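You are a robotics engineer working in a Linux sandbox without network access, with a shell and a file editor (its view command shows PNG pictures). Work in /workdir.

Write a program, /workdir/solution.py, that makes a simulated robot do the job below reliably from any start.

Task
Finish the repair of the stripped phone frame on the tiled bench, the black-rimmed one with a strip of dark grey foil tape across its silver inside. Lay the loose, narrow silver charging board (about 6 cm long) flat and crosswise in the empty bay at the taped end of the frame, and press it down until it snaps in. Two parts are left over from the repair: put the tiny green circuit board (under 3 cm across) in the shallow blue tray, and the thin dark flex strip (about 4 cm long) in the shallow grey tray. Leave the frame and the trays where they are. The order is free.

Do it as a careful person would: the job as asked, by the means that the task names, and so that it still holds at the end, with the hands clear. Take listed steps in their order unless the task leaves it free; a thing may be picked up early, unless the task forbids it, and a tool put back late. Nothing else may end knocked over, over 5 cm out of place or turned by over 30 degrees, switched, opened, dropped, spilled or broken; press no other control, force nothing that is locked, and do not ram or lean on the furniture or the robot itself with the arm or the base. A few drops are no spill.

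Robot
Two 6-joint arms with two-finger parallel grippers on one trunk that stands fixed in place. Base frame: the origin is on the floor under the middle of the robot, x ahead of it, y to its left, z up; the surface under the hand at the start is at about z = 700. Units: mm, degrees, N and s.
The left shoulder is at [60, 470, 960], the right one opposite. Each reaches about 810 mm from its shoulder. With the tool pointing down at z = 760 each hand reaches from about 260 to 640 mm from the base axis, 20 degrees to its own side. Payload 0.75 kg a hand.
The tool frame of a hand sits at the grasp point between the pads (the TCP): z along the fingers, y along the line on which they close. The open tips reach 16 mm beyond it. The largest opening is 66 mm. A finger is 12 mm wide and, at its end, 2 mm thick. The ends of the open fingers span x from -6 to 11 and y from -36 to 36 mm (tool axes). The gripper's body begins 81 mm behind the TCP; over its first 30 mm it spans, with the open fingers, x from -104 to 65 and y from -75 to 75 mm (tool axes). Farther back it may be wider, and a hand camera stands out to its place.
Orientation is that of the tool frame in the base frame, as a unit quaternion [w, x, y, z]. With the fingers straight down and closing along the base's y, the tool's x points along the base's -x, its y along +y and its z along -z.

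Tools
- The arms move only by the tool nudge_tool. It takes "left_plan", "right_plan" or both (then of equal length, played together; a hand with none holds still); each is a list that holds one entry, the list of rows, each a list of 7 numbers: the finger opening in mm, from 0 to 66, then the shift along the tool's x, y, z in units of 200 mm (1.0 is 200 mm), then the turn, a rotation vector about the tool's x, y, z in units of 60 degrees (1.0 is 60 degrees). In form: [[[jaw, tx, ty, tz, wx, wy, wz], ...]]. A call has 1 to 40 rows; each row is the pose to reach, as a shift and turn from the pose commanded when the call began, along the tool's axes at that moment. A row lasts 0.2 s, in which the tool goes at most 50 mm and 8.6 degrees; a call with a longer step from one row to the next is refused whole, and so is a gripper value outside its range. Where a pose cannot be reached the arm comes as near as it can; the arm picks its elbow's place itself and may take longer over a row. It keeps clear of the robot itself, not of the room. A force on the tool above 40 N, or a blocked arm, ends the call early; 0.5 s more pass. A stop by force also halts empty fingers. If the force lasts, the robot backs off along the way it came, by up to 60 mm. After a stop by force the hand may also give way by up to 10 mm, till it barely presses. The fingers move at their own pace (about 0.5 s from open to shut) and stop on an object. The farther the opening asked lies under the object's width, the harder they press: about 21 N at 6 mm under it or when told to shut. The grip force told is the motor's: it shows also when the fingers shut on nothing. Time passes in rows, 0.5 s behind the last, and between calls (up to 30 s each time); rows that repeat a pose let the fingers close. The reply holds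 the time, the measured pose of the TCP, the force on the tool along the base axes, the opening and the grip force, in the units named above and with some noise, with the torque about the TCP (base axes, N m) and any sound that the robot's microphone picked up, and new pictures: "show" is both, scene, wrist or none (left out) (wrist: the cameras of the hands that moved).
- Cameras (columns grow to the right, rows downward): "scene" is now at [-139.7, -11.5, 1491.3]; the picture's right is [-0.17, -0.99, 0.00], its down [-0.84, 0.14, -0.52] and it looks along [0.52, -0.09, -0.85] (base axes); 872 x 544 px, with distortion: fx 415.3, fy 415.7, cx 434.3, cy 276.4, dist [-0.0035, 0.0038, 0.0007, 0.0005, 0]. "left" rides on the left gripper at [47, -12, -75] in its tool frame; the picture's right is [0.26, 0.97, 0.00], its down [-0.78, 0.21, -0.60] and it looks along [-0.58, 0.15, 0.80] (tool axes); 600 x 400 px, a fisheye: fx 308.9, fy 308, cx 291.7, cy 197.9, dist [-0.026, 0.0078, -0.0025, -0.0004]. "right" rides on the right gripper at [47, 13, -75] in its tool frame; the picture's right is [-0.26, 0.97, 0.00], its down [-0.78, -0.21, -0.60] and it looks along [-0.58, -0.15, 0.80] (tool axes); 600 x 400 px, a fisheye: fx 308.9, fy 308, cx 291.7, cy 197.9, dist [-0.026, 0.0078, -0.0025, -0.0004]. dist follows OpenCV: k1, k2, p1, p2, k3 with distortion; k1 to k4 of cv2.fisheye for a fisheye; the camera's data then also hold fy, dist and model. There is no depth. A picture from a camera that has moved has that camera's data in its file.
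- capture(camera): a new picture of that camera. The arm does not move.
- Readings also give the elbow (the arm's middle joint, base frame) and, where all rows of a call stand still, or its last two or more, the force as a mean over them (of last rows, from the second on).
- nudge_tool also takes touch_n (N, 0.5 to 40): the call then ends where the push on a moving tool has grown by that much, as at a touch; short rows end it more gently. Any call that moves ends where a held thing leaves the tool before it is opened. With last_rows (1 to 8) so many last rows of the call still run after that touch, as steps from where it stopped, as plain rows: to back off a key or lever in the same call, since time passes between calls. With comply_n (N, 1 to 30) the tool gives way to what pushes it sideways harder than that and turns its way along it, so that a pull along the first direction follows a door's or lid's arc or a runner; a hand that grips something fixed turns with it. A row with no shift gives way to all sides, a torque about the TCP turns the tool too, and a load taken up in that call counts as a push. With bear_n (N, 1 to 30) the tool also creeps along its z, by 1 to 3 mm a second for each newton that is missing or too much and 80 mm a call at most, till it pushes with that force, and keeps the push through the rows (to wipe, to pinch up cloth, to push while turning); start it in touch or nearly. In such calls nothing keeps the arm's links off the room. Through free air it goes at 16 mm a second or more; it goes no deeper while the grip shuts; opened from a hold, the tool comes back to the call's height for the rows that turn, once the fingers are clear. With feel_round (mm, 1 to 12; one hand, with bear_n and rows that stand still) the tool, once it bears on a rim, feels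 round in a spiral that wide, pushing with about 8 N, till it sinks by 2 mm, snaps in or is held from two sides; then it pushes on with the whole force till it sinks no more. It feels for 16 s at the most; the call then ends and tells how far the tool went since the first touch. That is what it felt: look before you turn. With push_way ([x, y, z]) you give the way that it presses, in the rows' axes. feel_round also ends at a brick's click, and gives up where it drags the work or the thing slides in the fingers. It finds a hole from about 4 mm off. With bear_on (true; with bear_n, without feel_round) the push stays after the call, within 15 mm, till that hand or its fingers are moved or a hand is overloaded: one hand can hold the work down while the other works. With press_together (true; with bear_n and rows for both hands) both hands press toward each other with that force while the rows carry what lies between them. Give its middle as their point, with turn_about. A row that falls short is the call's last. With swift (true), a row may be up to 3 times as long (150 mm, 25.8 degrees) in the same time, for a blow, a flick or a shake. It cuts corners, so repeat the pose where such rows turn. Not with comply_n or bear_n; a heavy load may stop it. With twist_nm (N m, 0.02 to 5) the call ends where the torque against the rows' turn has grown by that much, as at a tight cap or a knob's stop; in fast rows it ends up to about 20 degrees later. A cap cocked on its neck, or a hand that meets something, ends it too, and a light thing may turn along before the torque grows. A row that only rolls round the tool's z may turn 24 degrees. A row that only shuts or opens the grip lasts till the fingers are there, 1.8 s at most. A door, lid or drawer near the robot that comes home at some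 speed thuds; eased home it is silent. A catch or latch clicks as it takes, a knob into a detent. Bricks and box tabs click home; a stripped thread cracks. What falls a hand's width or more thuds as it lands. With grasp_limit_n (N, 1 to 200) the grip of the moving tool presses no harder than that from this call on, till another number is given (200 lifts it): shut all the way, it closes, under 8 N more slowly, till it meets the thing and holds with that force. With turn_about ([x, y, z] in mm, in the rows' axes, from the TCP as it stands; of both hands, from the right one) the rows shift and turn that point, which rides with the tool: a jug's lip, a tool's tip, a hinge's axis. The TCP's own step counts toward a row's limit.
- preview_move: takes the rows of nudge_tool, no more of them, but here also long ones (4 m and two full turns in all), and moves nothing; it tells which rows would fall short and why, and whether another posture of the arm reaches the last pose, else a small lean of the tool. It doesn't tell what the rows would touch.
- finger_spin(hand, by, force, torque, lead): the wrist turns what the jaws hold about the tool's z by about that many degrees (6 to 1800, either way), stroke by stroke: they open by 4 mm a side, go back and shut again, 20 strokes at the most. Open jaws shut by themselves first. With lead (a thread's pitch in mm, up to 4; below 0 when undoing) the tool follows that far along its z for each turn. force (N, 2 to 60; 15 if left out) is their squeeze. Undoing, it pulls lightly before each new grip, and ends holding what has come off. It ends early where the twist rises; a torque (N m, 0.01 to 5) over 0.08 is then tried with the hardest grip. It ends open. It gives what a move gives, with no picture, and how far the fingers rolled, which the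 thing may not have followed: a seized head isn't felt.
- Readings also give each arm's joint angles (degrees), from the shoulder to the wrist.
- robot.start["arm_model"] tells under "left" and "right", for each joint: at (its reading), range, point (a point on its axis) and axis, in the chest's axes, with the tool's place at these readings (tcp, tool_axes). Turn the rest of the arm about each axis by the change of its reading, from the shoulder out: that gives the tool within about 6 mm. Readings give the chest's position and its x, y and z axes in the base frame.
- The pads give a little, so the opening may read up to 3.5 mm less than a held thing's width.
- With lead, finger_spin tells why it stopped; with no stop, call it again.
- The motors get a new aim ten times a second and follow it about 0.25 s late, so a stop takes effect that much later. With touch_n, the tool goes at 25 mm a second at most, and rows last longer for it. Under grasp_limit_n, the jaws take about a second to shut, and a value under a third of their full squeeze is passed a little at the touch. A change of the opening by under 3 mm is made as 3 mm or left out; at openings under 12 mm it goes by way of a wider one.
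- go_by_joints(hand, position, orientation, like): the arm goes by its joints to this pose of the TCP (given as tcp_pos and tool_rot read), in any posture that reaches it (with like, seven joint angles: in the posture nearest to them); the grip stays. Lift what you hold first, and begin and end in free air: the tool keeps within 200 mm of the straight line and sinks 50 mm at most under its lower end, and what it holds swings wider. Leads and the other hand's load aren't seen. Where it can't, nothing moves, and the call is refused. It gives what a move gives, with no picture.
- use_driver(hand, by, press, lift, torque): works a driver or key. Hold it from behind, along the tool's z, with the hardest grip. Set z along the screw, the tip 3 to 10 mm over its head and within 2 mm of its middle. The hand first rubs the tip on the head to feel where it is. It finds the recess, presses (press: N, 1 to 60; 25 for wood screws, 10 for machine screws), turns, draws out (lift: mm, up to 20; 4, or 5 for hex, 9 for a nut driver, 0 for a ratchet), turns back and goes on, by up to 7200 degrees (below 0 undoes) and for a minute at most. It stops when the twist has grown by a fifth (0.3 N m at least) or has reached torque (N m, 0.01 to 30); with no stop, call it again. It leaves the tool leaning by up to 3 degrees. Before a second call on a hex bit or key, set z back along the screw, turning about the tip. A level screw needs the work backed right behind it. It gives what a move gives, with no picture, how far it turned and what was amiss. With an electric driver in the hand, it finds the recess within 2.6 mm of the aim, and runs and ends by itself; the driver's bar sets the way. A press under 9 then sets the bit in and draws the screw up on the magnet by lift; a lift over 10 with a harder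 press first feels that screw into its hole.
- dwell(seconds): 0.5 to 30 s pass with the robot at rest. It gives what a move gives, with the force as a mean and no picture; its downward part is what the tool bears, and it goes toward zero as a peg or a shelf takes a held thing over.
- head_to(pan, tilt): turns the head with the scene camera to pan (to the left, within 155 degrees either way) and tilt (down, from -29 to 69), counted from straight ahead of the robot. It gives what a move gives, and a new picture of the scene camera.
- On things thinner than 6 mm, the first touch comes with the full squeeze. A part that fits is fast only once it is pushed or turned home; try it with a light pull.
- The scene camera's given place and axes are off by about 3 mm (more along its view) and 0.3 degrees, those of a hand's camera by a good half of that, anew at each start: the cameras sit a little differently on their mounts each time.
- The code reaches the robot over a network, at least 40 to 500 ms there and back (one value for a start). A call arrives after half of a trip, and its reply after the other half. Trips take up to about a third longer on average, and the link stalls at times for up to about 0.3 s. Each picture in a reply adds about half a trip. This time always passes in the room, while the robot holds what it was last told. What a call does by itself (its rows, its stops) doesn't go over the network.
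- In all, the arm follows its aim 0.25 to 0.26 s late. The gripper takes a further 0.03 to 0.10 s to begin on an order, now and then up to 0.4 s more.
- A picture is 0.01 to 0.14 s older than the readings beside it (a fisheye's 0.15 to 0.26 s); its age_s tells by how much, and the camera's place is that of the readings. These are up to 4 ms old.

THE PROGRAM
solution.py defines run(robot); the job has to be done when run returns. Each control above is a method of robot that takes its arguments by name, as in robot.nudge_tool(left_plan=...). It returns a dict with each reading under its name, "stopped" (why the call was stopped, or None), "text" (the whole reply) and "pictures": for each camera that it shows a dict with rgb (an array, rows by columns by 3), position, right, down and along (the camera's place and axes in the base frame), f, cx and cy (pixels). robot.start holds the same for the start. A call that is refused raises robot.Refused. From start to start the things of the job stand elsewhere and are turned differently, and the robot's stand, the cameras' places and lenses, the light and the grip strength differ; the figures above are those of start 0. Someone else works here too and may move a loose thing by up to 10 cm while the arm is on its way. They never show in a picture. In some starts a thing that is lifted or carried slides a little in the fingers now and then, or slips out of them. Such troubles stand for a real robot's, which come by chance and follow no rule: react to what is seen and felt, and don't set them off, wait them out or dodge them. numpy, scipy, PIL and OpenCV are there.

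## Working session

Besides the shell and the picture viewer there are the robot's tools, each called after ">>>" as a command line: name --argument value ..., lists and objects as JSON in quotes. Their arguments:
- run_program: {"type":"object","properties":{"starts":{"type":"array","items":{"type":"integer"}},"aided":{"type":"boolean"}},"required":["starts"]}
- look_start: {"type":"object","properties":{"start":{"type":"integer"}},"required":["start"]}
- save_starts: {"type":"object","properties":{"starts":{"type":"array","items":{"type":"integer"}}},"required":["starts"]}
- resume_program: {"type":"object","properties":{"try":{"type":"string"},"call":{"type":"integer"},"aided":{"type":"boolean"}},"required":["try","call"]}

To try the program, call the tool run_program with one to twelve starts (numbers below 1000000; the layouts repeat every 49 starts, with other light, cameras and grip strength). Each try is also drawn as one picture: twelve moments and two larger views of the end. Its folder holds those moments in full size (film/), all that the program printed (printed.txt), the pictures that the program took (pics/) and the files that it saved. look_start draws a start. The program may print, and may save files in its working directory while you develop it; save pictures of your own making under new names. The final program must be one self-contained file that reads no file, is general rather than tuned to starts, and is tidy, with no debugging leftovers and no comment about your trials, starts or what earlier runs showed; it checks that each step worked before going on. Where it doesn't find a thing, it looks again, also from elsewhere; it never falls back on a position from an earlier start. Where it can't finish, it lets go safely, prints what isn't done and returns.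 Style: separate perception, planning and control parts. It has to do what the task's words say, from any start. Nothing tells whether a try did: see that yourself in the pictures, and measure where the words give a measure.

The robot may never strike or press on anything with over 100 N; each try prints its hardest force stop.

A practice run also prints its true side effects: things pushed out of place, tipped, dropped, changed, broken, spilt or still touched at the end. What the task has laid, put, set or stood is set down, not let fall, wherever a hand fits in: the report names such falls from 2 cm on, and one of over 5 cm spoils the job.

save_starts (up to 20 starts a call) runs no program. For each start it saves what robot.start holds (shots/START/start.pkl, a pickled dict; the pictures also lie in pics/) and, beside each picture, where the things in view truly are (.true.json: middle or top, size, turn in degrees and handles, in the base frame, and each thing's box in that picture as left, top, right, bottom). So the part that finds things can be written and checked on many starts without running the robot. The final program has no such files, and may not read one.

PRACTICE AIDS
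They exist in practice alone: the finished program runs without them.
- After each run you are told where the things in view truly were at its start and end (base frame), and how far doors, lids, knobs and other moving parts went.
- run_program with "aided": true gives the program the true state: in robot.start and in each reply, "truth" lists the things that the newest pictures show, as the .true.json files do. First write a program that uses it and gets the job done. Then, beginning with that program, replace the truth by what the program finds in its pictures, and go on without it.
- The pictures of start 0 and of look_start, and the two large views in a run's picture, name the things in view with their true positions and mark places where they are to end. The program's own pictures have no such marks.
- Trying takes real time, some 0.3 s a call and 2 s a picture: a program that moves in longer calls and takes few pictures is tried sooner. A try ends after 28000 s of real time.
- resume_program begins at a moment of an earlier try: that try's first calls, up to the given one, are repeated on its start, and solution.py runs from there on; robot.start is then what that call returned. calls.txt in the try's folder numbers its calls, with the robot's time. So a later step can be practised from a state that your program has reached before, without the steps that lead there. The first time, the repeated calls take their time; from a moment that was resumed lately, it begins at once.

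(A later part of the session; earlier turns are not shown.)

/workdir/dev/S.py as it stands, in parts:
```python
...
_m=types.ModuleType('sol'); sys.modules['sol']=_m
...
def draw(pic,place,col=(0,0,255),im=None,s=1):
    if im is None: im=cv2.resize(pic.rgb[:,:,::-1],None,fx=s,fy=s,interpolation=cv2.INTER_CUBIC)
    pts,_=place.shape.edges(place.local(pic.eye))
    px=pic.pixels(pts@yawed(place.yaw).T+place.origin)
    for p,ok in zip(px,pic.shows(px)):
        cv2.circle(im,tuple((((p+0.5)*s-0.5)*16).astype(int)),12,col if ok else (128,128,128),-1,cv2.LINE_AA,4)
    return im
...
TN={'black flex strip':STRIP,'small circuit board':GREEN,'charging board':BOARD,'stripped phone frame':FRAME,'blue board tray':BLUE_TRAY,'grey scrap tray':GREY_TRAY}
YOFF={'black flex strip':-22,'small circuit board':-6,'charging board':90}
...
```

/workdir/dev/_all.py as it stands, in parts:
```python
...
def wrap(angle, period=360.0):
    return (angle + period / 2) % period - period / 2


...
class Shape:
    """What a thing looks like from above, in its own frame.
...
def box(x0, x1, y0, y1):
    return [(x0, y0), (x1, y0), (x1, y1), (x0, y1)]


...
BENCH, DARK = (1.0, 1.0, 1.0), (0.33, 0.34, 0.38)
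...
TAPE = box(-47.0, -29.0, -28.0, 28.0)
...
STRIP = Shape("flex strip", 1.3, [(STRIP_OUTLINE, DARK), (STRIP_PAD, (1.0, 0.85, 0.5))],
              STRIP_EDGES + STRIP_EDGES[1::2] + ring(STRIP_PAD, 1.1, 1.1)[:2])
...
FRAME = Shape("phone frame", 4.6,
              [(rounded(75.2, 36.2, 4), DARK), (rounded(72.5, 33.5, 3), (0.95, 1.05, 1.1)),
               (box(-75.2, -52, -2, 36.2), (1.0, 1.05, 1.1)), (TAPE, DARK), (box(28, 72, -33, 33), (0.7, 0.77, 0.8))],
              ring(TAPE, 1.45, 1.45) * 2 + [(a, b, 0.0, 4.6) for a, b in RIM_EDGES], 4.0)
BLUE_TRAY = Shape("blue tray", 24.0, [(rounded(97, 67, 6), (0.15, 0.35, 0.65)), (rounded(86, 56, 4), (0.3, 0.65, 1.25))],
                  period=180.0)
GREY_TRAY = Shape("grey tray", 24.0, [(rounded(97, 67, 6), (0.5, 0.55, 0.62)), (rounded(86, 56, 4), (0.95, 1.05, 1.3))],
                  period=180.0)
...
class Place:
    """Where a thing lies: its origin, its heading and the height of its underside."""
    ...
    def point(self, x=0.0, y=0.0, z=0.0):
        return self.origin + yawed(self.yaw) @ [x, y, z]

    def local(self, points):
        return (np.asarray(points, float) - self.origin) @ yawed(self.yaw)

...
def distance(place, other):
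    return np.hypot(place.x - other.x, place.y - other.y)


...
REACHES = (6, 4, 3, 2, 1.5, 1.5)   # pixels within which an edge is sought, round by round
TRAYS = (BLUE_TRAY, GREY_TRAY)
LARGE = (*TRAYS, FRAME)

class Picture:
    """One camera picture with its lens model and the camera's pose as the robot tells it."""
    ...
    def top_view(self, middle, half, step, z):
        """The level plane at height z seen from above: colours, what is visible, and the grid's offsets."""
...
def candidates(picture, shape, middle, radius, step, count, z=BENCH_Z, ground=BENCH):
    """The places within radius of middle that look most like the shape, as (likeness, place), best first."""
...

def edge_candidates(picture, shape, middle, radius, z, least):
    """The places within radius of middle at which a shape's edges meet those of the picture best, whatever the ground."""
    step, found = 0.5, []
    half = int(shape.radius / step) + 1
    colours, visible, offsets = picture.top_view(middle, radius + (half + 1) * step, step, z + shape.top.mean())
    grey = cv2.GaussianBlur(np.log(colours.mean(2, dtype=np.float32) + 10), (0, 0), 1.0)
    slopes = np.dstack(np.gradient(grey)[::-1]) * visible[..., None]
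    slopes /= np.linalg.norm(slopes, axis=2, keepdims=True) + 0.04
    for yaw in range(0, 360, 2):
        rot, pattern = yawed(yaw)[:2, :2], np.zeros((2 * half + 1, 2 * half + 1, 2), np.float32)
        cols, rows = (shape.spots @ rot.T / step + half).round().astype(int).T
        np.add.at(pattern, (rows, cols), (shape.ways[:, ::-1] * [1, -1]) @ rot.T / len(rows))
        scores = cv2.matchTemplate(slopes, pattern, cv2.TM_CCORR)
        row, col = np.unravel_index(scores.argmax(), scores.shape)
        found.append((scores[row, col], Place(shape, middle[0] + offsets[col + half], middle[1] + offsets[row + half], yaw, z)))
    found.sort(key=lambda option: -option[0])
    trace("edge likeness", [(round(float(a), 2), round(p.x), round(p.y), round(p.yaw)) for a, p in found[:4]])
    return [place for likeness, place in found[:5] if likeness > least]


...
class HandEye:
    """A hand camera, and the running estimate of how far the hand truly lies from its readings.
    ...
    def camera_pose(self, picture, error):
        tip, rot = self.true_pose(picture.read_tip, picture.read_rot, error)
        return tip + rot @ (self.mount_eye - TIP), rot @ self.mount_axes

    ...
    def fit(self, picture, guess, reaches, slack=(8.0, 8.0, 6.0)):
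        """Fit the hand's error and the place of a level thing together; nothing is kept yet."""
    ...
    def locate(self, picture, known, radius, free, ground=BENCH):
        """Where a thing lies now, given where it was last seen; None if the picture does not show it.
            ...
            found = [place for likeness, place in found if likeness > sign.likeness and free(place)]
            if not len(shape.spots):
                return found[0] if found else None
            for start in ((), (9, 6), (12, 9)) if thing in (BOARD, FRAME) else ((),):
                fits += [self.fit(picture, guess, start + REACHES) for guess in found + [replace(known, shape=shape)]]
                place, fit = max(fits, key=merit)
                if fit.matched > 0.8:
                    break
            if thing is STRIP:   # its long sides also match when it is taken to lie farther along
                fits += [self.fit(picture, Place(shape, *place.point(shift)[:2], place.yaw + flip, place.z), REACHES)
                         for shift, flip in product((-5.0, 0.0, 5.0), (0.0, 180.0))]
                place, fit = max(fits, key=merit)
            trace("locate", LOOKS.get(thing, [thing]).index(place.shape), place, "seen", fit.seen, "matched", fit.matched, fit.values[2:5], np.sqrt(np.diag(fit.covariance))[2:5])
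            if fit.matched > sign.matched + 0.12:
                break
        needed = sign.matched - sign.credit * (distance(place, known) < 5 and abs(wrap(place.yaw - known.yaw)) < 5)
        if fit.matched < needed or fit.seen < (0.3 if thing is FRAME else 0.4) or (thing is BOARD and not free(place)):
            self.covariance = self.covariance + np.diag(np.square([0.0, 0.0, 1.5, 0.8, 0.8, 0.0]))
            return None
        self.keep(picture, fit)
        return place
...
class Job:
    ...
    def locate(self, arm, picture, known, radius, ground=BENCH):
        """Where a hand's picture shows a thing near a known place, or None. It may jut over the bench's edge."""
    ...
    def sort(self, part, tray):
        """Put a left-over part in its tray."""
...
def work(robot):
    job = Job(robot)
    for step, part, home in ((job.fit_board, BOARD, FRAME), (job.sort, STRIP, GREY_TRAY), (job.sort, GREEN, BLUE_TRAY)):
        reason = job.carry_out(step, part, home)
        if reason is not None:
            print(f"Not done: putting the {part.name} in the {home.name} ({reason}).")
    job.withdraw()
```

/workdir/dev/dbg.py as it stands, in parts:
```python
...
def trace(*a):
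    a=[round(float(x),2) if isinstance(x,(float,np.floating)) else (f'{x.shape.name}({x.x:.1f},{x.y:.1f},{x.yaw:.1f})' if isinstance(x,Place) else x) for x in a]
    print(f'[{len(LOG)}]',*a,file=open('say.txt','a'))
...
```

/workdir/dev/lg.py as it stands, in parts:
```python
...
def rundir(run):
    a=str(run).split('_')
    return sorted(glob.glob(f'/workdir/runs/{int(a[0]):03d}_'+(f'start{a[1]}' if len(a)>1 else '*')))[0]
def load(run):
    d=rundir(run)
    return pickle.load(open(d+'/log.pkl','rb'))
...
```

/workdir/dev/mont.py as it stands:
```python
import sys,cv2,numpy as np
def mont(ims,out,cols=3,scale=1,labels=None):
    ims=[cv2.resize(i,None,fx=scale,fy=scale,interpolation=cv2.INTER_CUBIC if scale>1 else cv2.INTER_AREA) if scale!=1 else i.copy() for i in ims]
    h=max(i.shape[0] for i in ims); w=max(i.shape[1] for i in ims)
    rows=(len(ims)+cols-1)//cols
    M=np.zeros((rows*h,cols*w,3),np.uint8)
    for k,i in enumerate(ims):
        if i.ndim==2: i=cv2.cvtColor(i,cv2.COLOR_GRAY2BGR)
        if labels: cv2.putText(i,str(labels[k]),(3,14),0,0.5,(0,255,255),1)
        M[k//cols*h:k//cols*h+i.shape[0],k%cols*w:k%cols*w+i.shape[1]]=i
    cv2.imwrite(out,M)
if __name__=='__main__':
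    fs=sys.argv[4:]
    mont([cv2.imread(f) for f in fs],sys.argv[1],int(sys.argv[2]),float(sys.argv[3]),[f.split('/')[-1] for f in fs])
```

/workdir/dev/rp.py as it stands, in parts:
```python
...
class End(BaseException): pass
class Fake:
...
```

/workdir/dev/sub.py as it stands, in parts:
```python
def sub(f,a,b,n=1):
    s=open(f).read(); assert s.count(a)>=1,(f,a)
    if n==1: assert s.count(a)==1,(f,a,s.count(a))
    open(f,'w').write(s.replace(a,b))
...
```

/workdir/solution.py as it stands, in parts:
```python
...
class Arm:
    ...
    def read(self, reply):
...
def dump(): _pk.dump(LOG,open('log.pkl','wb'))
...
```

View /tmp/a.png

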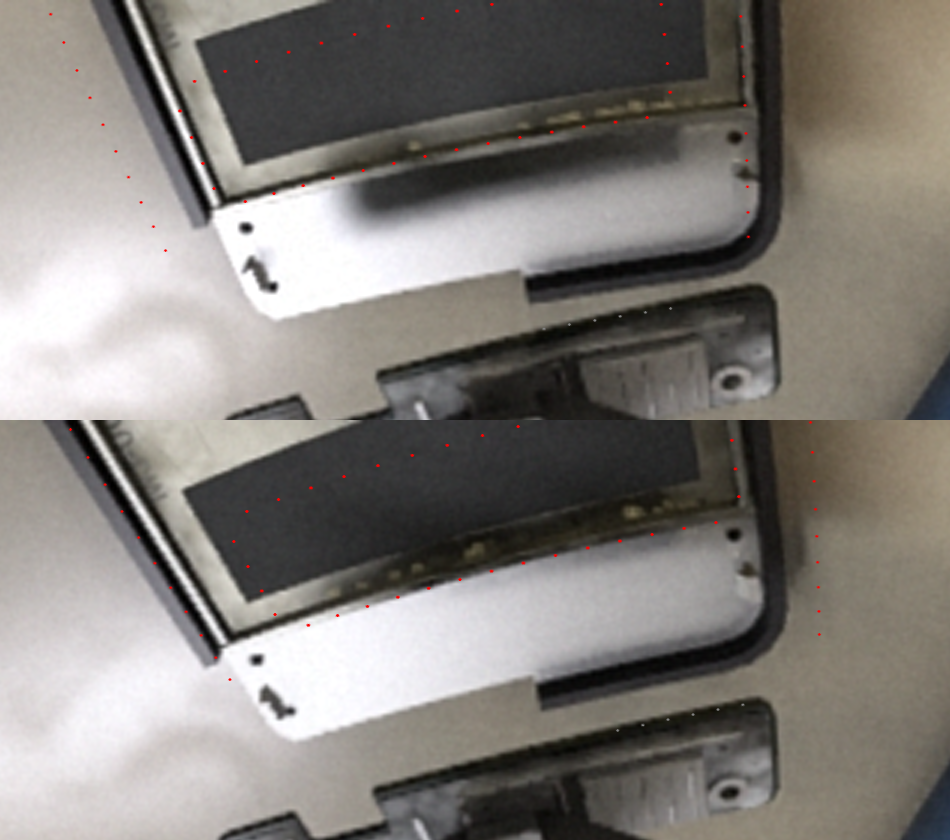

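```bash
cd /workdir/dev; cat > t16.py <<'E'
# replay; at given calls run a grid of frame fits
from rp import *
import time
run,calls=sys.argv[1],[int(a) for a in sys.argv[2:]]
R=Fake(run); ims=[]
loc=HandEye.locate
def l2(self,picture,known,radius,free,ground=BENCH):
    if R.i+1 in calls and known.shape is FRAME:
        t=time.time()
        fits=[((x,y),*self.fit(picture,Place(FRAME,*known.point(x,y)[:2],known.yaw),(9,6)+REACHES)) for x,y in product(range(-12,13,4),repeat=2)]
        fits.sort(key=lambda o:-o[2].matched*min(o[2].seen,.7))
        print(R.i+1,'known',known.x,known.y,known.yaw,'err',self.error,np.sqrt(np.diag(self.covariance)),(time.time()-t)/49)
        for g,q,f in fits[:8]: print('  from',g,'-> %.1f %.1f %.1f'%(q.x,q.y,q.yaw),f.values[2:6],'seen %.2f m %.2f'%(f.seen,f.matched))
        g,q,f=fits[0]
        pic=copy(picture); pic.eye,pic.axes=self.camera_pose(pic,f.values[:6])
        ims.append(draw(pic,q,s=3))
        if R.i+1==calls[-1]: raise End()
    return loc(self,picture,known,radius,free,ground)
HandEye.locate=l2
try:
    S._m.work(R)
except End as e: print('end',e)
cv2.imwrite('/tmp/a.png',np.vstack([im[:420,350:1300] for im in ims]))
E
python3 t16.py 41_14 25 102 148 197
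```

```text
25 known 360.0 -51.0 201.75824175824175 err [-0.    0.05 -6.5  -2.63 -2.4   0.3 ] [1.06 1.06 3.71 1.5  1.49 2.45] 0.010805976634122888
  from (8, -8) -> 351.1 -46.2 197.4 [-3.04 -3.28 -1.24  1.05] seen 0.45 m 0.86
  from (12, 4) -> 353.4 -53.5 197.9 [-3.62 -3.16 -2.11  1.44] seen 0.48 m 0.63
  from (8, 0) -> 352.6 -50.8 197.6 [-3.17 -2.91 -1.23  1.38] seen 0.47 m 0.62
  from (12, 0) -> 352.5 -50.8 197.6 [-3.18 -2.9  -1.29  1.39] seen 0.47 m 0.62
  from (8, -4) -> 351.0 -48.3 197.6 [-7.04 -1.41 -6.49  1.21] seen 0.45 m 0.60
  from (8, 4) -> 353.2 -52.5 198.0 [-4.83 -2.48 -4.32  1.49] seen 0.47 m 0.58
  from (12, -4) -> 351.0 -48.2 197.5 [-6.95 -1.35 -6.53  1.17] seen 0.46 m 0.59
  from (4, -4) -> 353.5 -47.7 197.7 [-9.3  -2.56 -2.07  1.16] seen 0.49 m 0.54
102 known 353.83597408705845 -48.25686293130716 195.98800603007427 err [ 0.01 -0.02 -6.72 -1.87 -2.63 -0.03] [1.07 1.07 3.82 1.53 1.53 1.79] 0.011666132479297871
  from (4, -4) -> 350.3 -45.8 196.3 [-2.38 -3.39 -1.39 -0.08] seen 0.47 m 0.85
  from (-4, -4) -> 356.8 -43.3 196.1 [-1.92 -2.6  -2.07 -0.04] seen 0.53 m 0.62
  from (4, 4) -> 351.5 -51.6 196.9 [-4.69 -2.39 -4.05 -0.03] seen 0.50 m 0.60
  from (8, 4) -> 351.3 -51.3 196.7 [-4.65 -2.18 -3.96 -0.02] seen 0.50 m 0.60
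  from (8, 0) -> 351.3 -49.8 196.1 [-2.57 -2.8  -1.2  -0.07] seen 0.49 m 0.58
  from (8, 8) -> 352.6 -54.0 196.4 [-1.68 -3.7  -0.34  0.11] seen 0.51 m 0.54
  from (8, -8) -> 348.7 -41.5 196.0 [-3.98 -1.69 -2.74 -0.  ] seen 0.45 m 0.60
  from (4, -8) -> 348.7 -41.6 196.0 [-4.02 -1.84 -2.8  -0.04] seen 0.45 m 0.57
148 known 353.64167643974895 -48.630682809632745 195.93981167644193 err [-0.02  0.02 -6.66 -2.23 -2.71 -0.16] [1.1  1.1  3.84 1.54 1.54 1.8 ] 0.010944921143200934
  from (4, 0) -> 351.1 -49.8 196.2 [-2.67 -3.12 -1.36 -0.2 ] seen 0.48 m 0.59
  from (8, 0) -> 351.1 -49.8 196.2 [-2.67 -3.12 -1.36 -0.2 ] seen 0.48 m 0.59
  from (4, 4) -> 350.8 -50.5 196.1 [-4.67 -1.85 -3.74 -0.01] seen 0.49 m 0.53
  from (8, 4) -> 351.4 -51.5 196.1 [-3.44 -2.36 -2.   -0.06] seen 0.49 m 0.51
  from (12, -8) -> 349.0 -42.6 196.0 [-2.79 -2.87 -1.72 -0.17] seen 0.44 m 0.56
  from (8, -4) -> 348.8 -46.8 196.1 [-6.52 -1.39 -5.37 -0.27] seen 0.46 m 0.52
  from (4, -8) -> 349.0 -42.0 195.9 [-3.14 -2.45 -2.18 -0.17] seen 0.44 m 0.51
  from (8, -8) -> 349.0 -42.5 195.9 [-2.86 -2.8  -1.78 -0.17] seen 0.44 m 0.51
197 known 353.3178608534848 -49.215084678251465 195.79109158569057 err [-0.05  0.07 -7.09 -2.6  -2.49 -0.06] [1.13 1.13 3.88 1.55 1.55 1.81] 0.016184266732663523
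  from (4, 0) -> 351.0 -49.6 196.1 [-2.64 -2.73 -0.96 -0.05] seen 0.48 m 0.63
  from (8, 0) -> 350.9 -49.8 196.2 [-2.66 -2.9  -1.1  -0.07] seen 0.49 m 0.61
  from (4, -8) -> 348.7 -42.1 196.1 [-3.6  -2.39 -2.39 -0.07] seen 0.44 m 0.63
  from (4, 4) -> 350.9 -51.0 196.4 [-4.67 -2.   -3.9   0.05] seen 0.49 m 0.55
  from (8, -8) -> 348.6 -42.2 196.1 [-3.58 -2.43 -2.45 -0.05] seen 0.44 m 0.60
  from (8, 4) -> 350.7 -51.0 196.3 [-4.81 -2.02 -3.78  0.07] seen 0.49 m 0.54
  from (12, -8) -> 348.6 -42.1 196.1 [-3.52 -2.27 -2.54 -0.02] seen 0.44 m 0.60
  from (8, -12) -> 348.4 -40.9 196.3 [-2.59 -3.46 -1.52 -0.22] seen 0.44 m 0.59
end 
```

View /tmp/a.png

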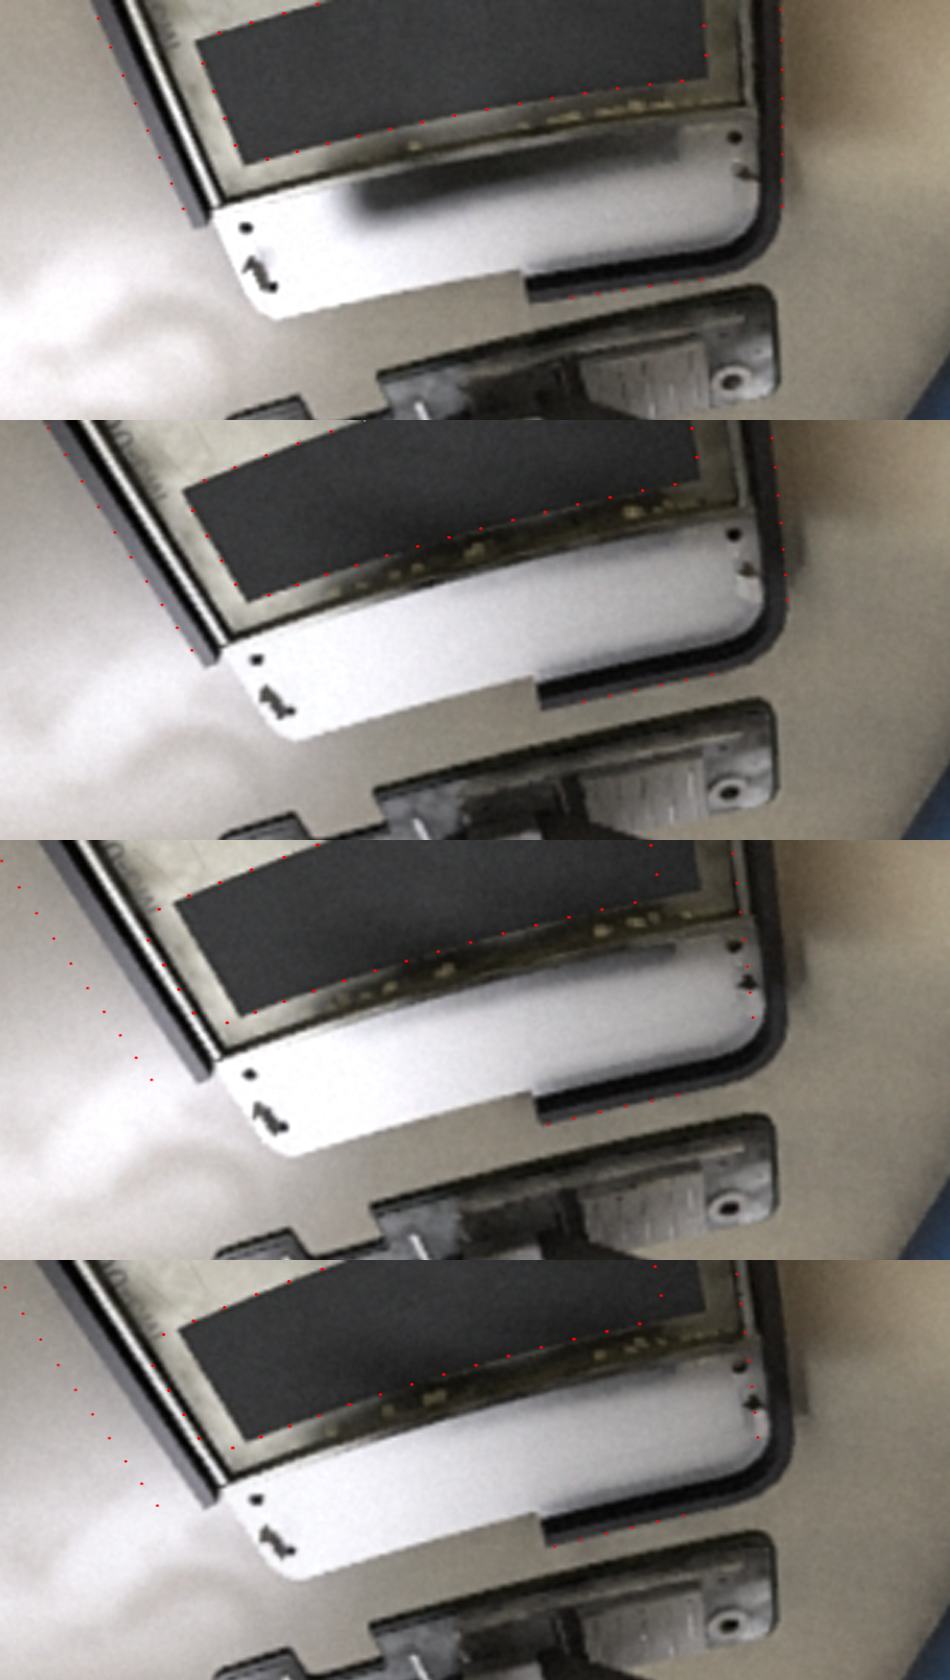

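```bash
cd /workdir; ls runs | tail -45 | tr '\n' ' '; ls runs/041_start14; cat dev/lg.py; nproc; free -g | head -2; df -h . | tail -1
```

```text
030_start0 030_start3 030_start4 031_start4 032_start0 032_start3 032_start7 033_start4 034_start4 035_start0 035_start3 035_start4 035_start7 036_start0 036_start3 036_start7 037_start10 037_start11 037_start13 037_start5 037_start7 037_start8 038_start12 038_start15 038_start16 038_start17 038_start18 038_start2 038_start49 038_start9 039_start12 039_start17 040_start12 040_start17 040_start2 041_start0 041_start1 041_start12 041_start14 041_start17 041_start19 041_start2 041_start3 041_start4 041_start6 calls.txt
film
film.png
log.pkl
pics
printed.txt
say.txt
solution.py
import pickle,sys,cv2,numpy as np,glob
sys.path.insert(0,'/workdir/dev')
from mont import mont
def rundir(run):
    a=str(run).split('_')
    return sorted(glob.glob(f'/workdir/runs/{int(a[0]):03d}_'+(f'start{a[1]}' if len(a)>1 else '*')))[0]
def load(run):
    d=rundir(run)
    return pickle.load(open(d+'/log.pkl','rb'))
def pics(run):
    out=[]
    for tag,side,r in load(run):
        for c,p in r.get('pictures',{}).items(): out.append((tag,c,p,r))
    return out
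if __name__=='__main__':
    P=pics(sys.argv[1]); idx=[int(a) for a in sys.argv[4:]] or range(len(P))
    mont([P[i][2]['rgb'][:,:,::-1] for i in idx],'/workdir/pics/a.png',int(sys.argv[2]),float(sys.argv[3]),[f'{i} {P[i][0]}' for i in idx])
2
               total        used        free      shared  buff/cache   available
Mem:               3           0           3           0           0           3
/dev/vda        252G  5.1G   77G   7% /
```

```bash
cd /workdir/dev; mkdir -p ds; cat > mkds.py <<'E'
# replay runs with their own solution.py and record the inputs of each locate / locate_on_frame / follow
import sys,types,pickle,os,numpy as np,zlib
from lg import load,rundir
class End(BaseException): pass
class Fake:
    class Refused(Exception): pass
    def __init__(s,run): s.L=load(run); s.start=s.L[0][2]; s.i=0
    def __getattr__(s,n):
        def g(**kw):
            s.i+=1
            if s.i>=len(s.L) or s.L[s.i][0]!=n: raise End(s.i,n)
            return s.L[s.i][2]
        return g
for run in sys.argv[1:]:
    if os.path.exists(f'ds/{run}.pkl'): continue
    m=types.ModuleType('sol'); sys.modules['sol']=m
    exec(open(rundir(run)+'/solution.py').read(),m.__dict__)
    for n in ('trace','tr','tinfo','terr'): setattr(m,n,lambda *a:'')
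    m.dump=lambda:None; m.Spy=lambda r:r
    R=Fake(run); out=[]
    names={getattr(m,k):k for k in dir(m) if isinstance(getattr(m,k),m.Shape)}
    pl=lambda p: p and (names[p.shape],p.x,p.y,p.yaw,p.z)
    def state(eye,pic):
        return dict(call=R.i,eye={k:np.copy(v) if isinstance(v,np.ndarray) else v for k,v in eye.__dict__.items()},hidden=zlib.compress(pic.hidden.tobytes()),read_tip=pic.read_tip,read_rot=pic.read_rot,pe=pic.eye,pa=pic.axes,
            rgb=zlib.compress(pic.rgb.tobytes(),1),cam={k:v for k,v in R.L[R.i][2]['pictures'].get(eye.side,{}).items() if k!='rgb'},truth=R.L[R.i][2].get('truth'))
    loc=m.HandEye.locate
    def l2(self,picture,known,radius,free,ground=m.BENCH):
        d=state(self,picture); p=loc(self,picture,known,radius,free,ground)
        out.append(dict(d,kind='locate',known=pl(known),radius=radius,ground=ground,got=pl(p))); return p
    m.HandEye.locate=l2
    lof=m.HandEye.locate_on_frame
    def l3(self,picture,middle,radius):
        d=state(self,picture); p=lof(self,picture,middle,radius)
        out.append(dict(d,kind='on_frame',middle=middle,radius=radius,got=pl(p))); return p
    m.HandEye.locate_on_frame=l3
    try: m.run(R); e='done'
    except End as x: e=x
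    print(run,len(out),R.i,len(R.L),e,flush=True)
    pickle.dump(out,open(f'ds/{run}.pkl','wb'))
E
(OMP_NUM_THREADS=1 python3 mkds.py 41_14 41_0 41_1 41_2 41_3 41_4 41_6 41_12 41_17 41_19 40_2 40_12 40_17 > ds/a.log 2>&1 &
OMP_NUM_THREADS=1 python3 mkds.py 38_2 38_9 38_12 38_15 38_16 38_17 38_18 38_49 37_5 37_7 37_8 37_10 37_11 37_13 > ds/b.log 2>&1; wait); cat ds/*.log; du -sh ds
```

```text
Still running in the background as job /tmp/bash_jobs.1000/502ec1c68611 (pid 9977).
```

```bash
cd /workdir/dev; cat ds/*.log; cat sub.py; cat > DS.py <<'E'
# recorded sightings -> (eye, picture) for the current sources
from S import *
import S,zlib,glob,os
def records(kind=None,shapes=None,runs=None):
    for f in sorted(glob.glob('/workdir/dev/ds/*.pkl')):
        run=os.path.basename(f)[:-4]
        if runs and run not in runs: continue
        for d in pickle.load(open(f,'rb')):
            if kind and d['kind']!=kind: continue
            if shapes and d['known'][0] not in shapes: continue
            d['run']=run; yield d
def P(t): return t and Place(getattr(S._m,t[0]),*t[1:])
def restore(d):
    eye=HandEye.__new__(HandEye); eye.__dict__.update({k:np.copy(v) if isinstance(v,np.ndarray) else v for k,v in d['eye'].items()})
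    pic=Picture(dict(d['cam'],rgb=np.frombuffer(zlib.decompress(d['rgb']),np.uint8).reshape(400,600,3)))
    pic.hidden=np.frombuffer(zlib.decompress(d['hidden']),np.uint8).reshape(400,600).copy()
    pic.read_tip,pic.read_rot,pic.eye,pic.axes=d['read_tip'],d['read_rot'],d['pe'],d['pa']
    return eye,pic
def true_place(d,shape):
    for t in d['truth'] or []:
        if TN.get(t['name']) is shape.thing: return Place(shape,t['centre'][0],t['centre'][1],t['yaw']+YOFF.get(t['name'],0)),t
    return None,None
E
```

```text
Not done: putting the charging board in the phone frame (the charging board is not where it was).
41_14 95 546 547 done
41_0 38 263 264 done
Not done: putting the green board in the blue tray (the green board is nowhere to be seen).
38_2 101 342 343 done
def sub(f,a,b,n=1):
    s=open(f).read(); assert s.count(a)>=1,(f,a)
    if n==1: assert s.count(a)==1,(f,a,s.count(a))
    open(f,'w').write(s.replace(a,b))
A,B,C,D,E,F,G=['/workdir/src/'+n+'.py' for n in ('a_head','b_shapes','c_percept','d_kin','e_plan','f_control','g_job')]
```

```bash
cd /workdir/dev; cat ds/*.log | grep -v "^Not"; python3 - <<'E'
from sub import *
sub(B,'''BLUE_TRAY = Shape("blue tray"''','''FOIL = Shape("foil tape", 3.6, [(box(-13, 13, -32, 32), BENCH), (box(-9, 9, -28, 28), DARK)], period=180.0)
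BLUE_TRAY = Shape("blue tray"''')
sub(C,'''def edge_candidates(''','''def frames_by_tape(picture, known, radius):
    """Places of the frame, within radius of a known one, that put its tape on what looks most like it."""
    middle = np.mean(TAPE, 0)
    found = candidates(picture, FOIL, known.point(*middle), radius, 1.5 if radius > 30 else 1.0, 2)
    trace("tape likeness", [(round(a, 2), round(p.x), round(p.y), round(p.yaw)) for a, p in found])
    return [Place(FRAME, *tape.point(*(-way * middle))[:2], tape.yaw + 90 - 90 * way) for _, tape in found for way in (1, -1)]


def edge_candidates(''')
E
cat > t17.py <<'E'
# frame sightings: tape starts against what was got
from DS import *
import time
for d in records('locate',['FRAME'],sys.argv[1:]):
    eye,pic=restore(d); known=P(d['known']); got=P(d['got'])
    t=time.time()
    found=[p for p in frames_by_tape(pic,known,d['radius'])]
    t=time.time()-t
    fits=[eye.fit(pic,g,REACHES) for g in found]
    k=max(range(len(fits)),key=lambda k:fits[k][1].matched*min(fits[k][1].seen,.7)); q,f=fits[k]
    m0=eye.fit(pic,got,(3,2,1.5,1.5))[1].matched if got else 0
    print(d['run'],d['call'],'r',d['radius'],'h%.0f'%(pic.eye[2]-700),k,'seen %.2f m %.2f'%(f.seen,f.matched),'old m %.2f'%m0,'diff',got and np.r_[got.local(q.origin)[:2],wrap(q.yaw-got.yaw)].round(1),'%.1fs'%t)
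E
OMP_NUM_THREADS=1 python3 t17.py 41_14 41_0
```

```text
41_14 95 546 547 done
41_0 38 263 264 done
41_1 98 391 392 done
41_2 50 226 227 done
41_3 33 215 216 done
41_4 28 202 203 done
41_6 28 201 202 done
41_12 32 199 200 done
41_17 49 330 331 done
41_19 30 257 258 done
a 4.46 412224581574238731448778
ad 4.54 884214183674641362234787
ai 3.54 822223115572161123653557
wdi 4.29 333538143455751823238548
wdm 4.08 421825442383821213246788
40_2 0 754 755 done
a 4.29 311153188558324758313558
ad 4.04 421113335778146218238665
ai 3.33 324324168458211220432445
wdi 3.58 213472235886411461622422
wdm 4.42 451823882187174186261742
40_12 0 724 725 done
a 4.25 433466561685122243346648
ad 3.71 254224432755233131174856
ai 4.67 338656306888213154448277
wdi 4.21 464422361784176111815388
wdm 3.88 125443814468112345344367
40_17 0 749 750 done
38_2 101 342 343 done
38_9 163 510 511 done
41_0 32 r 110 h122 3 seen 0.62 m 0.59 old m 0.92 diff [ 1.  -8.1 -0.1] 0.4s
41_0 34 r 10 h109 1 seen 0.58 m 0.86 old m 0.82 diff [0.  0.2 0.2] 0.4s
41_0 40 r 10 h102 1 seen 0.60 m 0.93 old m 0.95 diff [ 0.  0. -0.] 0.4s
41_0 55 r 25 h121 1 seen 0.67 m 0.88 old m 0.88 diff [-0. -0. -0.] 0.5s
41_0 58 r 25 h121 3 seen 0.71 m 0.55 old m 0.49 diff [-0.2  4.2  0.1] 0.6s
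41_0 77 r 25 h116 1 seen 0.67 m 0.77 old m 0.78 diff [0.1 0.2 0.2] 0.6s
41_0 90 r 60 h178 1 seen 0.91 m 0.81 old m 0.80 diff [-0.1 -0.2 -0.1] 0.3s
41_0 94 r 60 h181 0 seen 0.99 m 0.88 old m 0.66 diff [ 0. -0. -0.] 0.3s
41_14 24 r 110 h97 2 seen 0.58 m 0.56 old m 0.00 diff None 0.4s
41_14 35 r 130 h181 3 seen 0.98 m 0.92 old m 0.66 diff [ 0.1 -0.1  0.1] 0.5s
41_14 101 r 110 h92 2 seen 0.92 m 0.29 old m 0.00 diff None 0.4s
41_14 112 r 130 h182 1 seen 1.00 m 0.83 old m 0.67 diff [ 0.1  0.2 -0. ] 0.5s
41_14 147 r 110 h91 2 seen 0.90 m 0.28 old m 0.00 diff None 0.4s
41_14 158 r 130 h183 1 seen 1.00 m 0.88 old m 0.67 diff [-0.  0.  0.] 0.5s
41_14 196 r 110 h90 3 seen 0.53 m 0.30 old m 0.00 diff None 0.4s
41_14 207 r 130 h182 1 seen 1.00 m 0.91 old m 0.61 diff [ 0.  -0.1  0.1] 0.5s
41_14 231 r 60 h181 1 seen 0.71 m 0.89 old m 0.88 diff [0.1 0.1 0.1] 0.3s
41_14 252 r 60 h181 1 seen 0.69 m 0.89 old m 0.67 diff [-0.1 -0.1  0.2] 0.3s
```

```bash
cd /workdir/dev; cat > t18.py <<'E'
from DS import *
ims=[]
for d in records('locate',['FRAME'],['41_14','41_0']):
    if (d['run'],d['call']) not in [('41_14',24),('41_14',101),('41_14',196),('41_0',32),('41_0',58),('41_14',35)]: continue
    eye,pic=restore(d); known=P(d['known'])
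    mid=known.point(-38,0)
    found=candidates(pic,FOIL,mid,d['radius'],1.5,3)
    print(d['run'],d['call'],[(round(a,2),round(p.x-mid[0]),round(p.y-mid[1]),round(wrap(p.yaw-known.yaw,180))) for a,p in found])
    col,vis,off=pic.top_view(mid,75,0.4,701.45)
    im=(col*np.where(vis,1,0.5)[...,None]).astype(np.uint8)[:,:,::-1].copy()
    for k,(a,p) in enumerate(found):
        c=np.array([p.point(*q)[:2] for q in box(-9,9,-28,28)])
        cv2.polylines(im,[((c-mid[:2]-off[0])/0.4).round().astype(np.int32)],True,[(0,0,255),(0,255,0),(255,0,0)][k],1)
    ims.append(im)
mont(ims,'/tmp/a.png',3,1.0)
E
OMP_NUM_THREADS=1 python3 t18.py
```

```text
41_0 32 [(0.57, 8, 6, 0), (0.56, 8, -12, -4), (0.43, 12, -32, 86)]
41_0 58 [(0.53, -2, -4, -2), (0.48, 0, 12, -2), (0.35, -2, -20, 3)]
41_14 24 [(0.57, 30, 18, -5), (0.45, 44, 90, 64), (0.45, 27, 90, 64)]
41_14 35 [(0.49, 33, 87, 64), (0.46, -3, -3, -5), (0.44, 56, 86, 64)]
41_14 101 [(0.52, 33, 20, 1), (0.44, 30, 92, 70), (0.43, 54, 90, 70)]
41_14 196 [(0.53, 33, 20, 1), (0.44, 2, -2, -3), (0.43, 62, 88, 70)]
```

View /tmp/a.png

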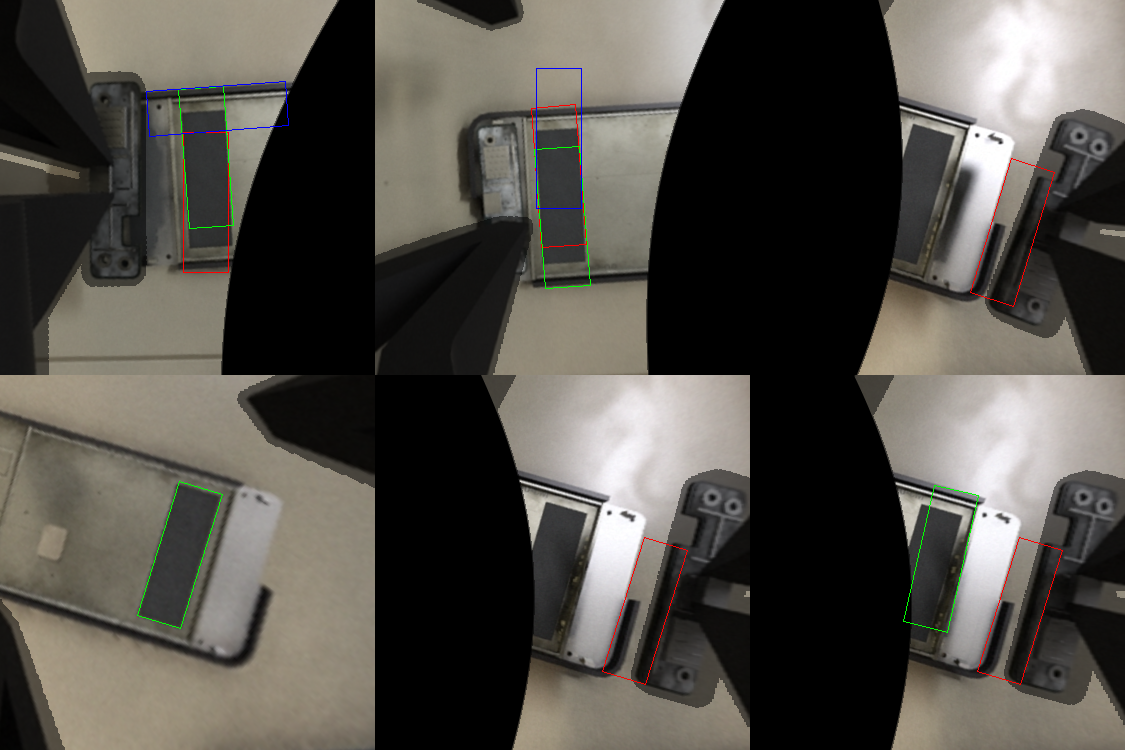

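```bash
cd /workdir/dev; python3 - <<'E'
from sub import *
import re
sub(B,'''FOIL = Shape("foil tape", 3.6, [(box(-13, 13, -32, 32), BENCH), (box(-9, 9, -28, 28), DARK)], period=180.0)
''','')
s=open(C).read(); a=s.index('def frames_by_tape'); b=s.index('def edge_candidates'); open(C,'w').write(s[:a]+s[b:])
sub(C,'''            if thing is STRIP:   # its long sides also match when it is taken to lie farther along
                fits += [self.fit(picture, Place(shape, *place.point(shift)[:2], place.yaw + flip, place.z), REACHES)
                         for shift, flip in product((-5.0, 0.0, 5.0), (0.0, 180.0))]
                place, fit = max(fits, key=merit)
''','''            for x, y, flip in NEAR_MISSES.get(thing, ()):
                fits.append(self.fit(picture, Place(shape, *place.point(x, y)[:2], place.yaw + flip, place.z), REACHES))
                if thing is FRAME and fits[-1][1].matched > 0.82:
                    break
            place, fit = max(fits, key=merit)
''')
sub(C,'''TRAYS = (BLUE_TRAY, GREY_TRAY)
''','''# A fit may settle on edges that run beside the right ones. These shifts and turns lead on from there.
NEAR_MISSES = {STRIP: list(product((-5, 0, 5), (0,), (0, 180))),
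               FRAME: sorted(product(range(-10, 11, 2), range(-10, 11, 2), (0,)), key=np.linalg.norm)}
TRAYS = (BLUE_TRAY, GREY_TRAY)
''')
E
cat > t17.py <<'E'
# frame sightings: new locate against what was got
from DS import *
import time
fit0=HandEye.fit; fits=[]
def f2(self,picture,guess,reaches,slack=(8.,8.,6.)):
    p,f=fit0(self,picture,guess,reaches,slack); fits.append((p,f)); return p,f
HandEye.fit=f2
for d in records('locate',['FRAME'],sys.argv[1:]):
    eye,pic=restore(d); known=P(d['known']); got=P(d['got']); fits.clear()
    t=time.time()
    q=eye.locate(pic,known,d['radius'],lambda p:d['radius']==130 or abs(wrap(p.yaw-known.yaw))<60)
    t=time.time()-t
    mer=lambda o:o[1].matched*min(o[1].seen,.7)
    b,f=max(fits,key=mer)
    other=[o for o in fits if distance(o[0],b)>2.5]
    o=max(other,key=mer) if other else None
    print(d['run'],d['call'],'r',d['radius'],'h%.0f'%(pic.eye[2]-700),len(fits),'seen %.2f m %.2f'%(f.seen,f.matched),'next %.2f'%(o[1].matched if o else 0),'diff',got and np.r_[got.local(b.origin)[:2],wrap(b.yaw-got.yaw)].round(1),'' if q else 'LOST','%.1fs'%t)
E
OMP_NUM_THREADS=1 python3 t17.py 41_14 41_0 41_1; cat ds/b.log
```

```text
41_0 32 r 110 h127 3 seen 0.60 m 0.95 next 0.15 diff [0. 0. 0.]  1.9s
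41_0 34 r 10 h109 3 seen 0.58 m 0.88 next 0.00 diff [0. 0. 0.]  1.3s
41_0 40 r 10 h102 3 seen 0.60 m 0.93 next 0.00 diff [0. 0. 0.]  0.9s
41_0 55 r 25 h120 3 seen 0.67 m 0.88 next 0.73 diff [0. 0. 0.]  0.9s
41_0 58 r 25 h126 3 seen 0.71 m 0.83 next 0.00 diff [ 0. -0. -0.]  1.0s
41_0 77 r 25 h113 125 seen 0.67 m 0.81 next 0.70 diff [0. 0. 0.]  2.2s
41_0 90 r 60 h172 118 seen 0.91 m 0.83 next 0.65 diff [0.4 0.7 0.4]  2.4s
41_0 94 r 60 h184 8 seen 0.99 m 0.89 next 0.63 diff [0. 0. 0.]  1.1s
41_1 24 r 110 h123 3 seen 0.60 m 0.84 next 0.41 diff [0. 0. 0.]  1.4s
41_1 26 r 10 h110 5 seen 0.60 m 0.85 next 0.62 diff [0. 0. 0.]  1.0s
41_1 34 r 10 h104 3 seen 0.60 m 0.96 next 0.00 diff [0. 0. 0.]  0.8s
41_1 52 r 25 h115 3 seen 0.67 m 0.88 next 0.72 diff [0. 0. 0.]  1.0s
41_1 54 r 25 h120 3 seen 0.67 m 0.85 next 0.00 diff [0. 0. 0.]  0.9s
41_1 69 r 25 h116 3 seen 0.68 m 0.91 next 0.00 diff [-0.  0.  0.]  1.1s
41_1 85 r 60 h180 22 seen 1.00 m 0.83 next 0.53 diff [0.1 0.6 0.3]  1.5s
41_1 97 r 60 h184 6 seen 0.53 m 0.93 next 0.79 diff [-0.7 -0.1  0.5]  1.2s
41_1 99 r 60 h179 4 seen 0.74 m 0.87 next 0.53 diff [0. 0. 0.]  1.2s
41_1 111 r 60 h178 4 seen 0.96 m 0.83 next 0.58 diff [0. 0. 0.]  1.1s
41_1 123 r 60 h181 23 seen 1.00 m 0.82 next 0.42 diff [ 0.1 -0.2 -0. ]  2.0s
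41_1 125 r 60 h179 4 seen 1.00 m 0.83 next 0.38 diff [0. 0. 0.]  1.7s
41_1 128 r 25 h97 3 seen 0.85 m 0.83 next 0.00 diff [-0. -0.  0.]  1.4s
41_1 140 r 25 h92 127 seen 0.71 m 0.81 next 0.67 diff [ 0.1 -0.   0. ]  3.8s
41_1 163 r 60 h179 127 seen 1.00 m 0.81 next 0.58 diff [-0.  -0.3 -0.2]  4.0s
41_1 164 r 60 h180 4 seen 1.00 m 0.85 next 0.40 diff [ 0.   0.1 -0. ]  1.7s
41_1 167 r 25 h96 7 seen 0.84 m 0.82 next 0.00 diff [0. 0. 0.]  1.4s
41_1 181 r 25 h93 127 seen 0.71 m 0.78 next 0.69 diff [0. 0. 0.]  3.5s
41_1 198 r 60 h180 124 seen 1.00 m 0.81 next 0.60 diff [0.2 0.5 0.3]  3.9s
41_1 199 r 60 h180 4 seen 1.00 m 0.83 next 0.38 diff [-0. -0.  0.]  1.7s
41_1 202 r 25 h97 3 seen 0.84 m 0.82 next 0.00 diff [0. 0. 0.]  1.4s
41_1 216 r 25 h97 127 seen 0.72 m 0.75 next 0.66 diff [-0.1 -0.  -0. ]  3.8s
41_1 232 r 60 h180 130 seen 1.00 m 0.81 next 0.60 diff [0.2 0.7 0.3]  3.8s
41_1 234 r 60 h180 4 seen 1.00 m 0.87 next 0.37 diff [0. 0. 0.]  1.7s
41_1 246 r 60 h184 5 seen 0.78 m 0.85 next 0.52 diff [0. 0. 0.]  1.7s
41_1 248 r 60 h180 5 seen 0.65 m 0.87 next 0.42 diff [0. 0. 0.]  1.7s
41_14 24 r 110 h103 127 seen 0.45 m 0.81 next 0.61 diff None  3.3s
41_14 35 r 130 h186 6 seen 0.98 m 0.92 next 0.53 diff [ 0.1 -0.2  0.2]  1.3s
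41_14 101 r 110 h98 46 seen 0.47 m 0.86 next 0.63 diff None  1.8s
41_14 112 r 130 h188 6 seen 1.00 m 0.84 next 0.54 diff [ 0.1  0.1 -0. ]  1.3s
41_14 147 r 110 h97 130 seen 0.45 m 0.77 next 0.59 diff None  3.4s
41_14 158 r 130 h188 6 seen 1.00 m 0.88 next 0.54 diff [0. 0. 0.]  1.8s
41_14 196 r 110 h96 130 seen 0.49 m 0.63 next 0.62 diff None  3.9s
41_14 207 r 130 h188 6 seen 1.00 m 0.92 next 0.56 diff [0. 0. 0.]  1.9s
41_14 231 r 60 h180 4 seen 0.71 m 0.88 next 0.42 diff [0.1 0.1 0. ]  1.6s
41_14 252 r 60 h180 4 seen 0.69 m 0.88 next 0.76 diff [0. 0. 0.]  1.4s
Not done: putting the green board in the blue tray (the green board is nowhere to be seen).
38_2 101 342 343 done
Not done: putting the charging board in the phone frame (an end of the charging board stands too high).
38_9 163 510 511 done
```

```bash
cd /workdir/dev; ps aux | grep mkds | head -3; cat > t18.py <<'E'
from DS import *
for d in records('locate',['FRAME'],['41_14']):
    if d['call'] not in (147,196): continue
    eye,pic=restore(d); known=P(d['known'])
    print(eye.error)
    for err in (eye.error.copy(), np.r_[0,0,-2.6,-3,-1.2,0]):
      eye.error=err
      for re in ((4,3,2,1.5,1.5),REACHES,(9,6)+REACHES):
        print(re)
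        for x in range(-4,5,2):
            print(' '.join('%.2f'%eye.fit(pic,Place(FRAME,*Place(FRAME,350.3,-45.8,196.2).point(x,y)[:2],196.2),re)[1].matched for y in range(-4,5,2)))
E
OMP_NUM_THREADS=1 python3 t18.py | tail -37 | pr -2 -t -l 40 -w 100
```

```text
agent    10285  0.0  0.0   4320  2592 ?        S    08:50   0:00 grep mkds
[-0.05	0.07 -7.09 -2.6	 -2.49 -0.06]		  (4, 3, 2, 1.5, 1.5)
(4, 3, 2, 1.5, 1.5)				  0.36 0.32 0.52 0.22 0.26
0.48 0.32 0.42 0.39 0.35			  0.38 0.40 0.51 0.21 0.25
0.49 0.42 0.33 0.33 0.25			  0.62 0.50 0.82 0.52 0.63
0.32 0.28 0.27 0.35 0.24			  0.60 0.53 0.85 0.57 0.63
0.40 0.69 0.56 0.43 0.57			  0.49 0.25 0.46 0.19 0.25
0.38 0.55 0.55 0.45 0.57			  (6, 4, 3, 2, 1.5, 1.5)
(6, 4, 3, 2, 1.5, 1.5)				  0.48 0.46 0.58 0.25 0.32
0.53 0.49 0.32 0.43 0.32			  0.57 0.40 0.83 0.64 0.24
0.45 0.44 0.32 0.25 0.26			  0.54 0.69 0.85 0.61 0.61
0.21 0.31 0.33 0.38 0.33			  0.53 0.64 0.85 0.64 0.63
0.66 0.65 0.48 0.49 0.47			  0.17 0.67 0.80 0.63 0.27
0.47 0.66 0.61 0.47 0.61			  (9, 6, 6, 4, 3, 2, 1.5, 1.5)
(9, 6, 6, 4, 3, 2, 1.5, 1.5)			  0.46 0.47 0.51 0.54 0.29
0.42 0.53 0.30 0.29 0.32			  0.54 0.85 0.85 0.87 0.27
0.56 0.48 0.32 0.32 0.29			  0.53 0.86 0.82 0.83 0.61
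0.44 0.48 0.34 0.28 0.22			  0.53 0.86 0.87 0.85 0.63
0.63 0.83 0.42 0.49 0.63			  0.60 0.87 0.85 0.23 0.61
0.54 0.85 0.49 0.42 0.63
```

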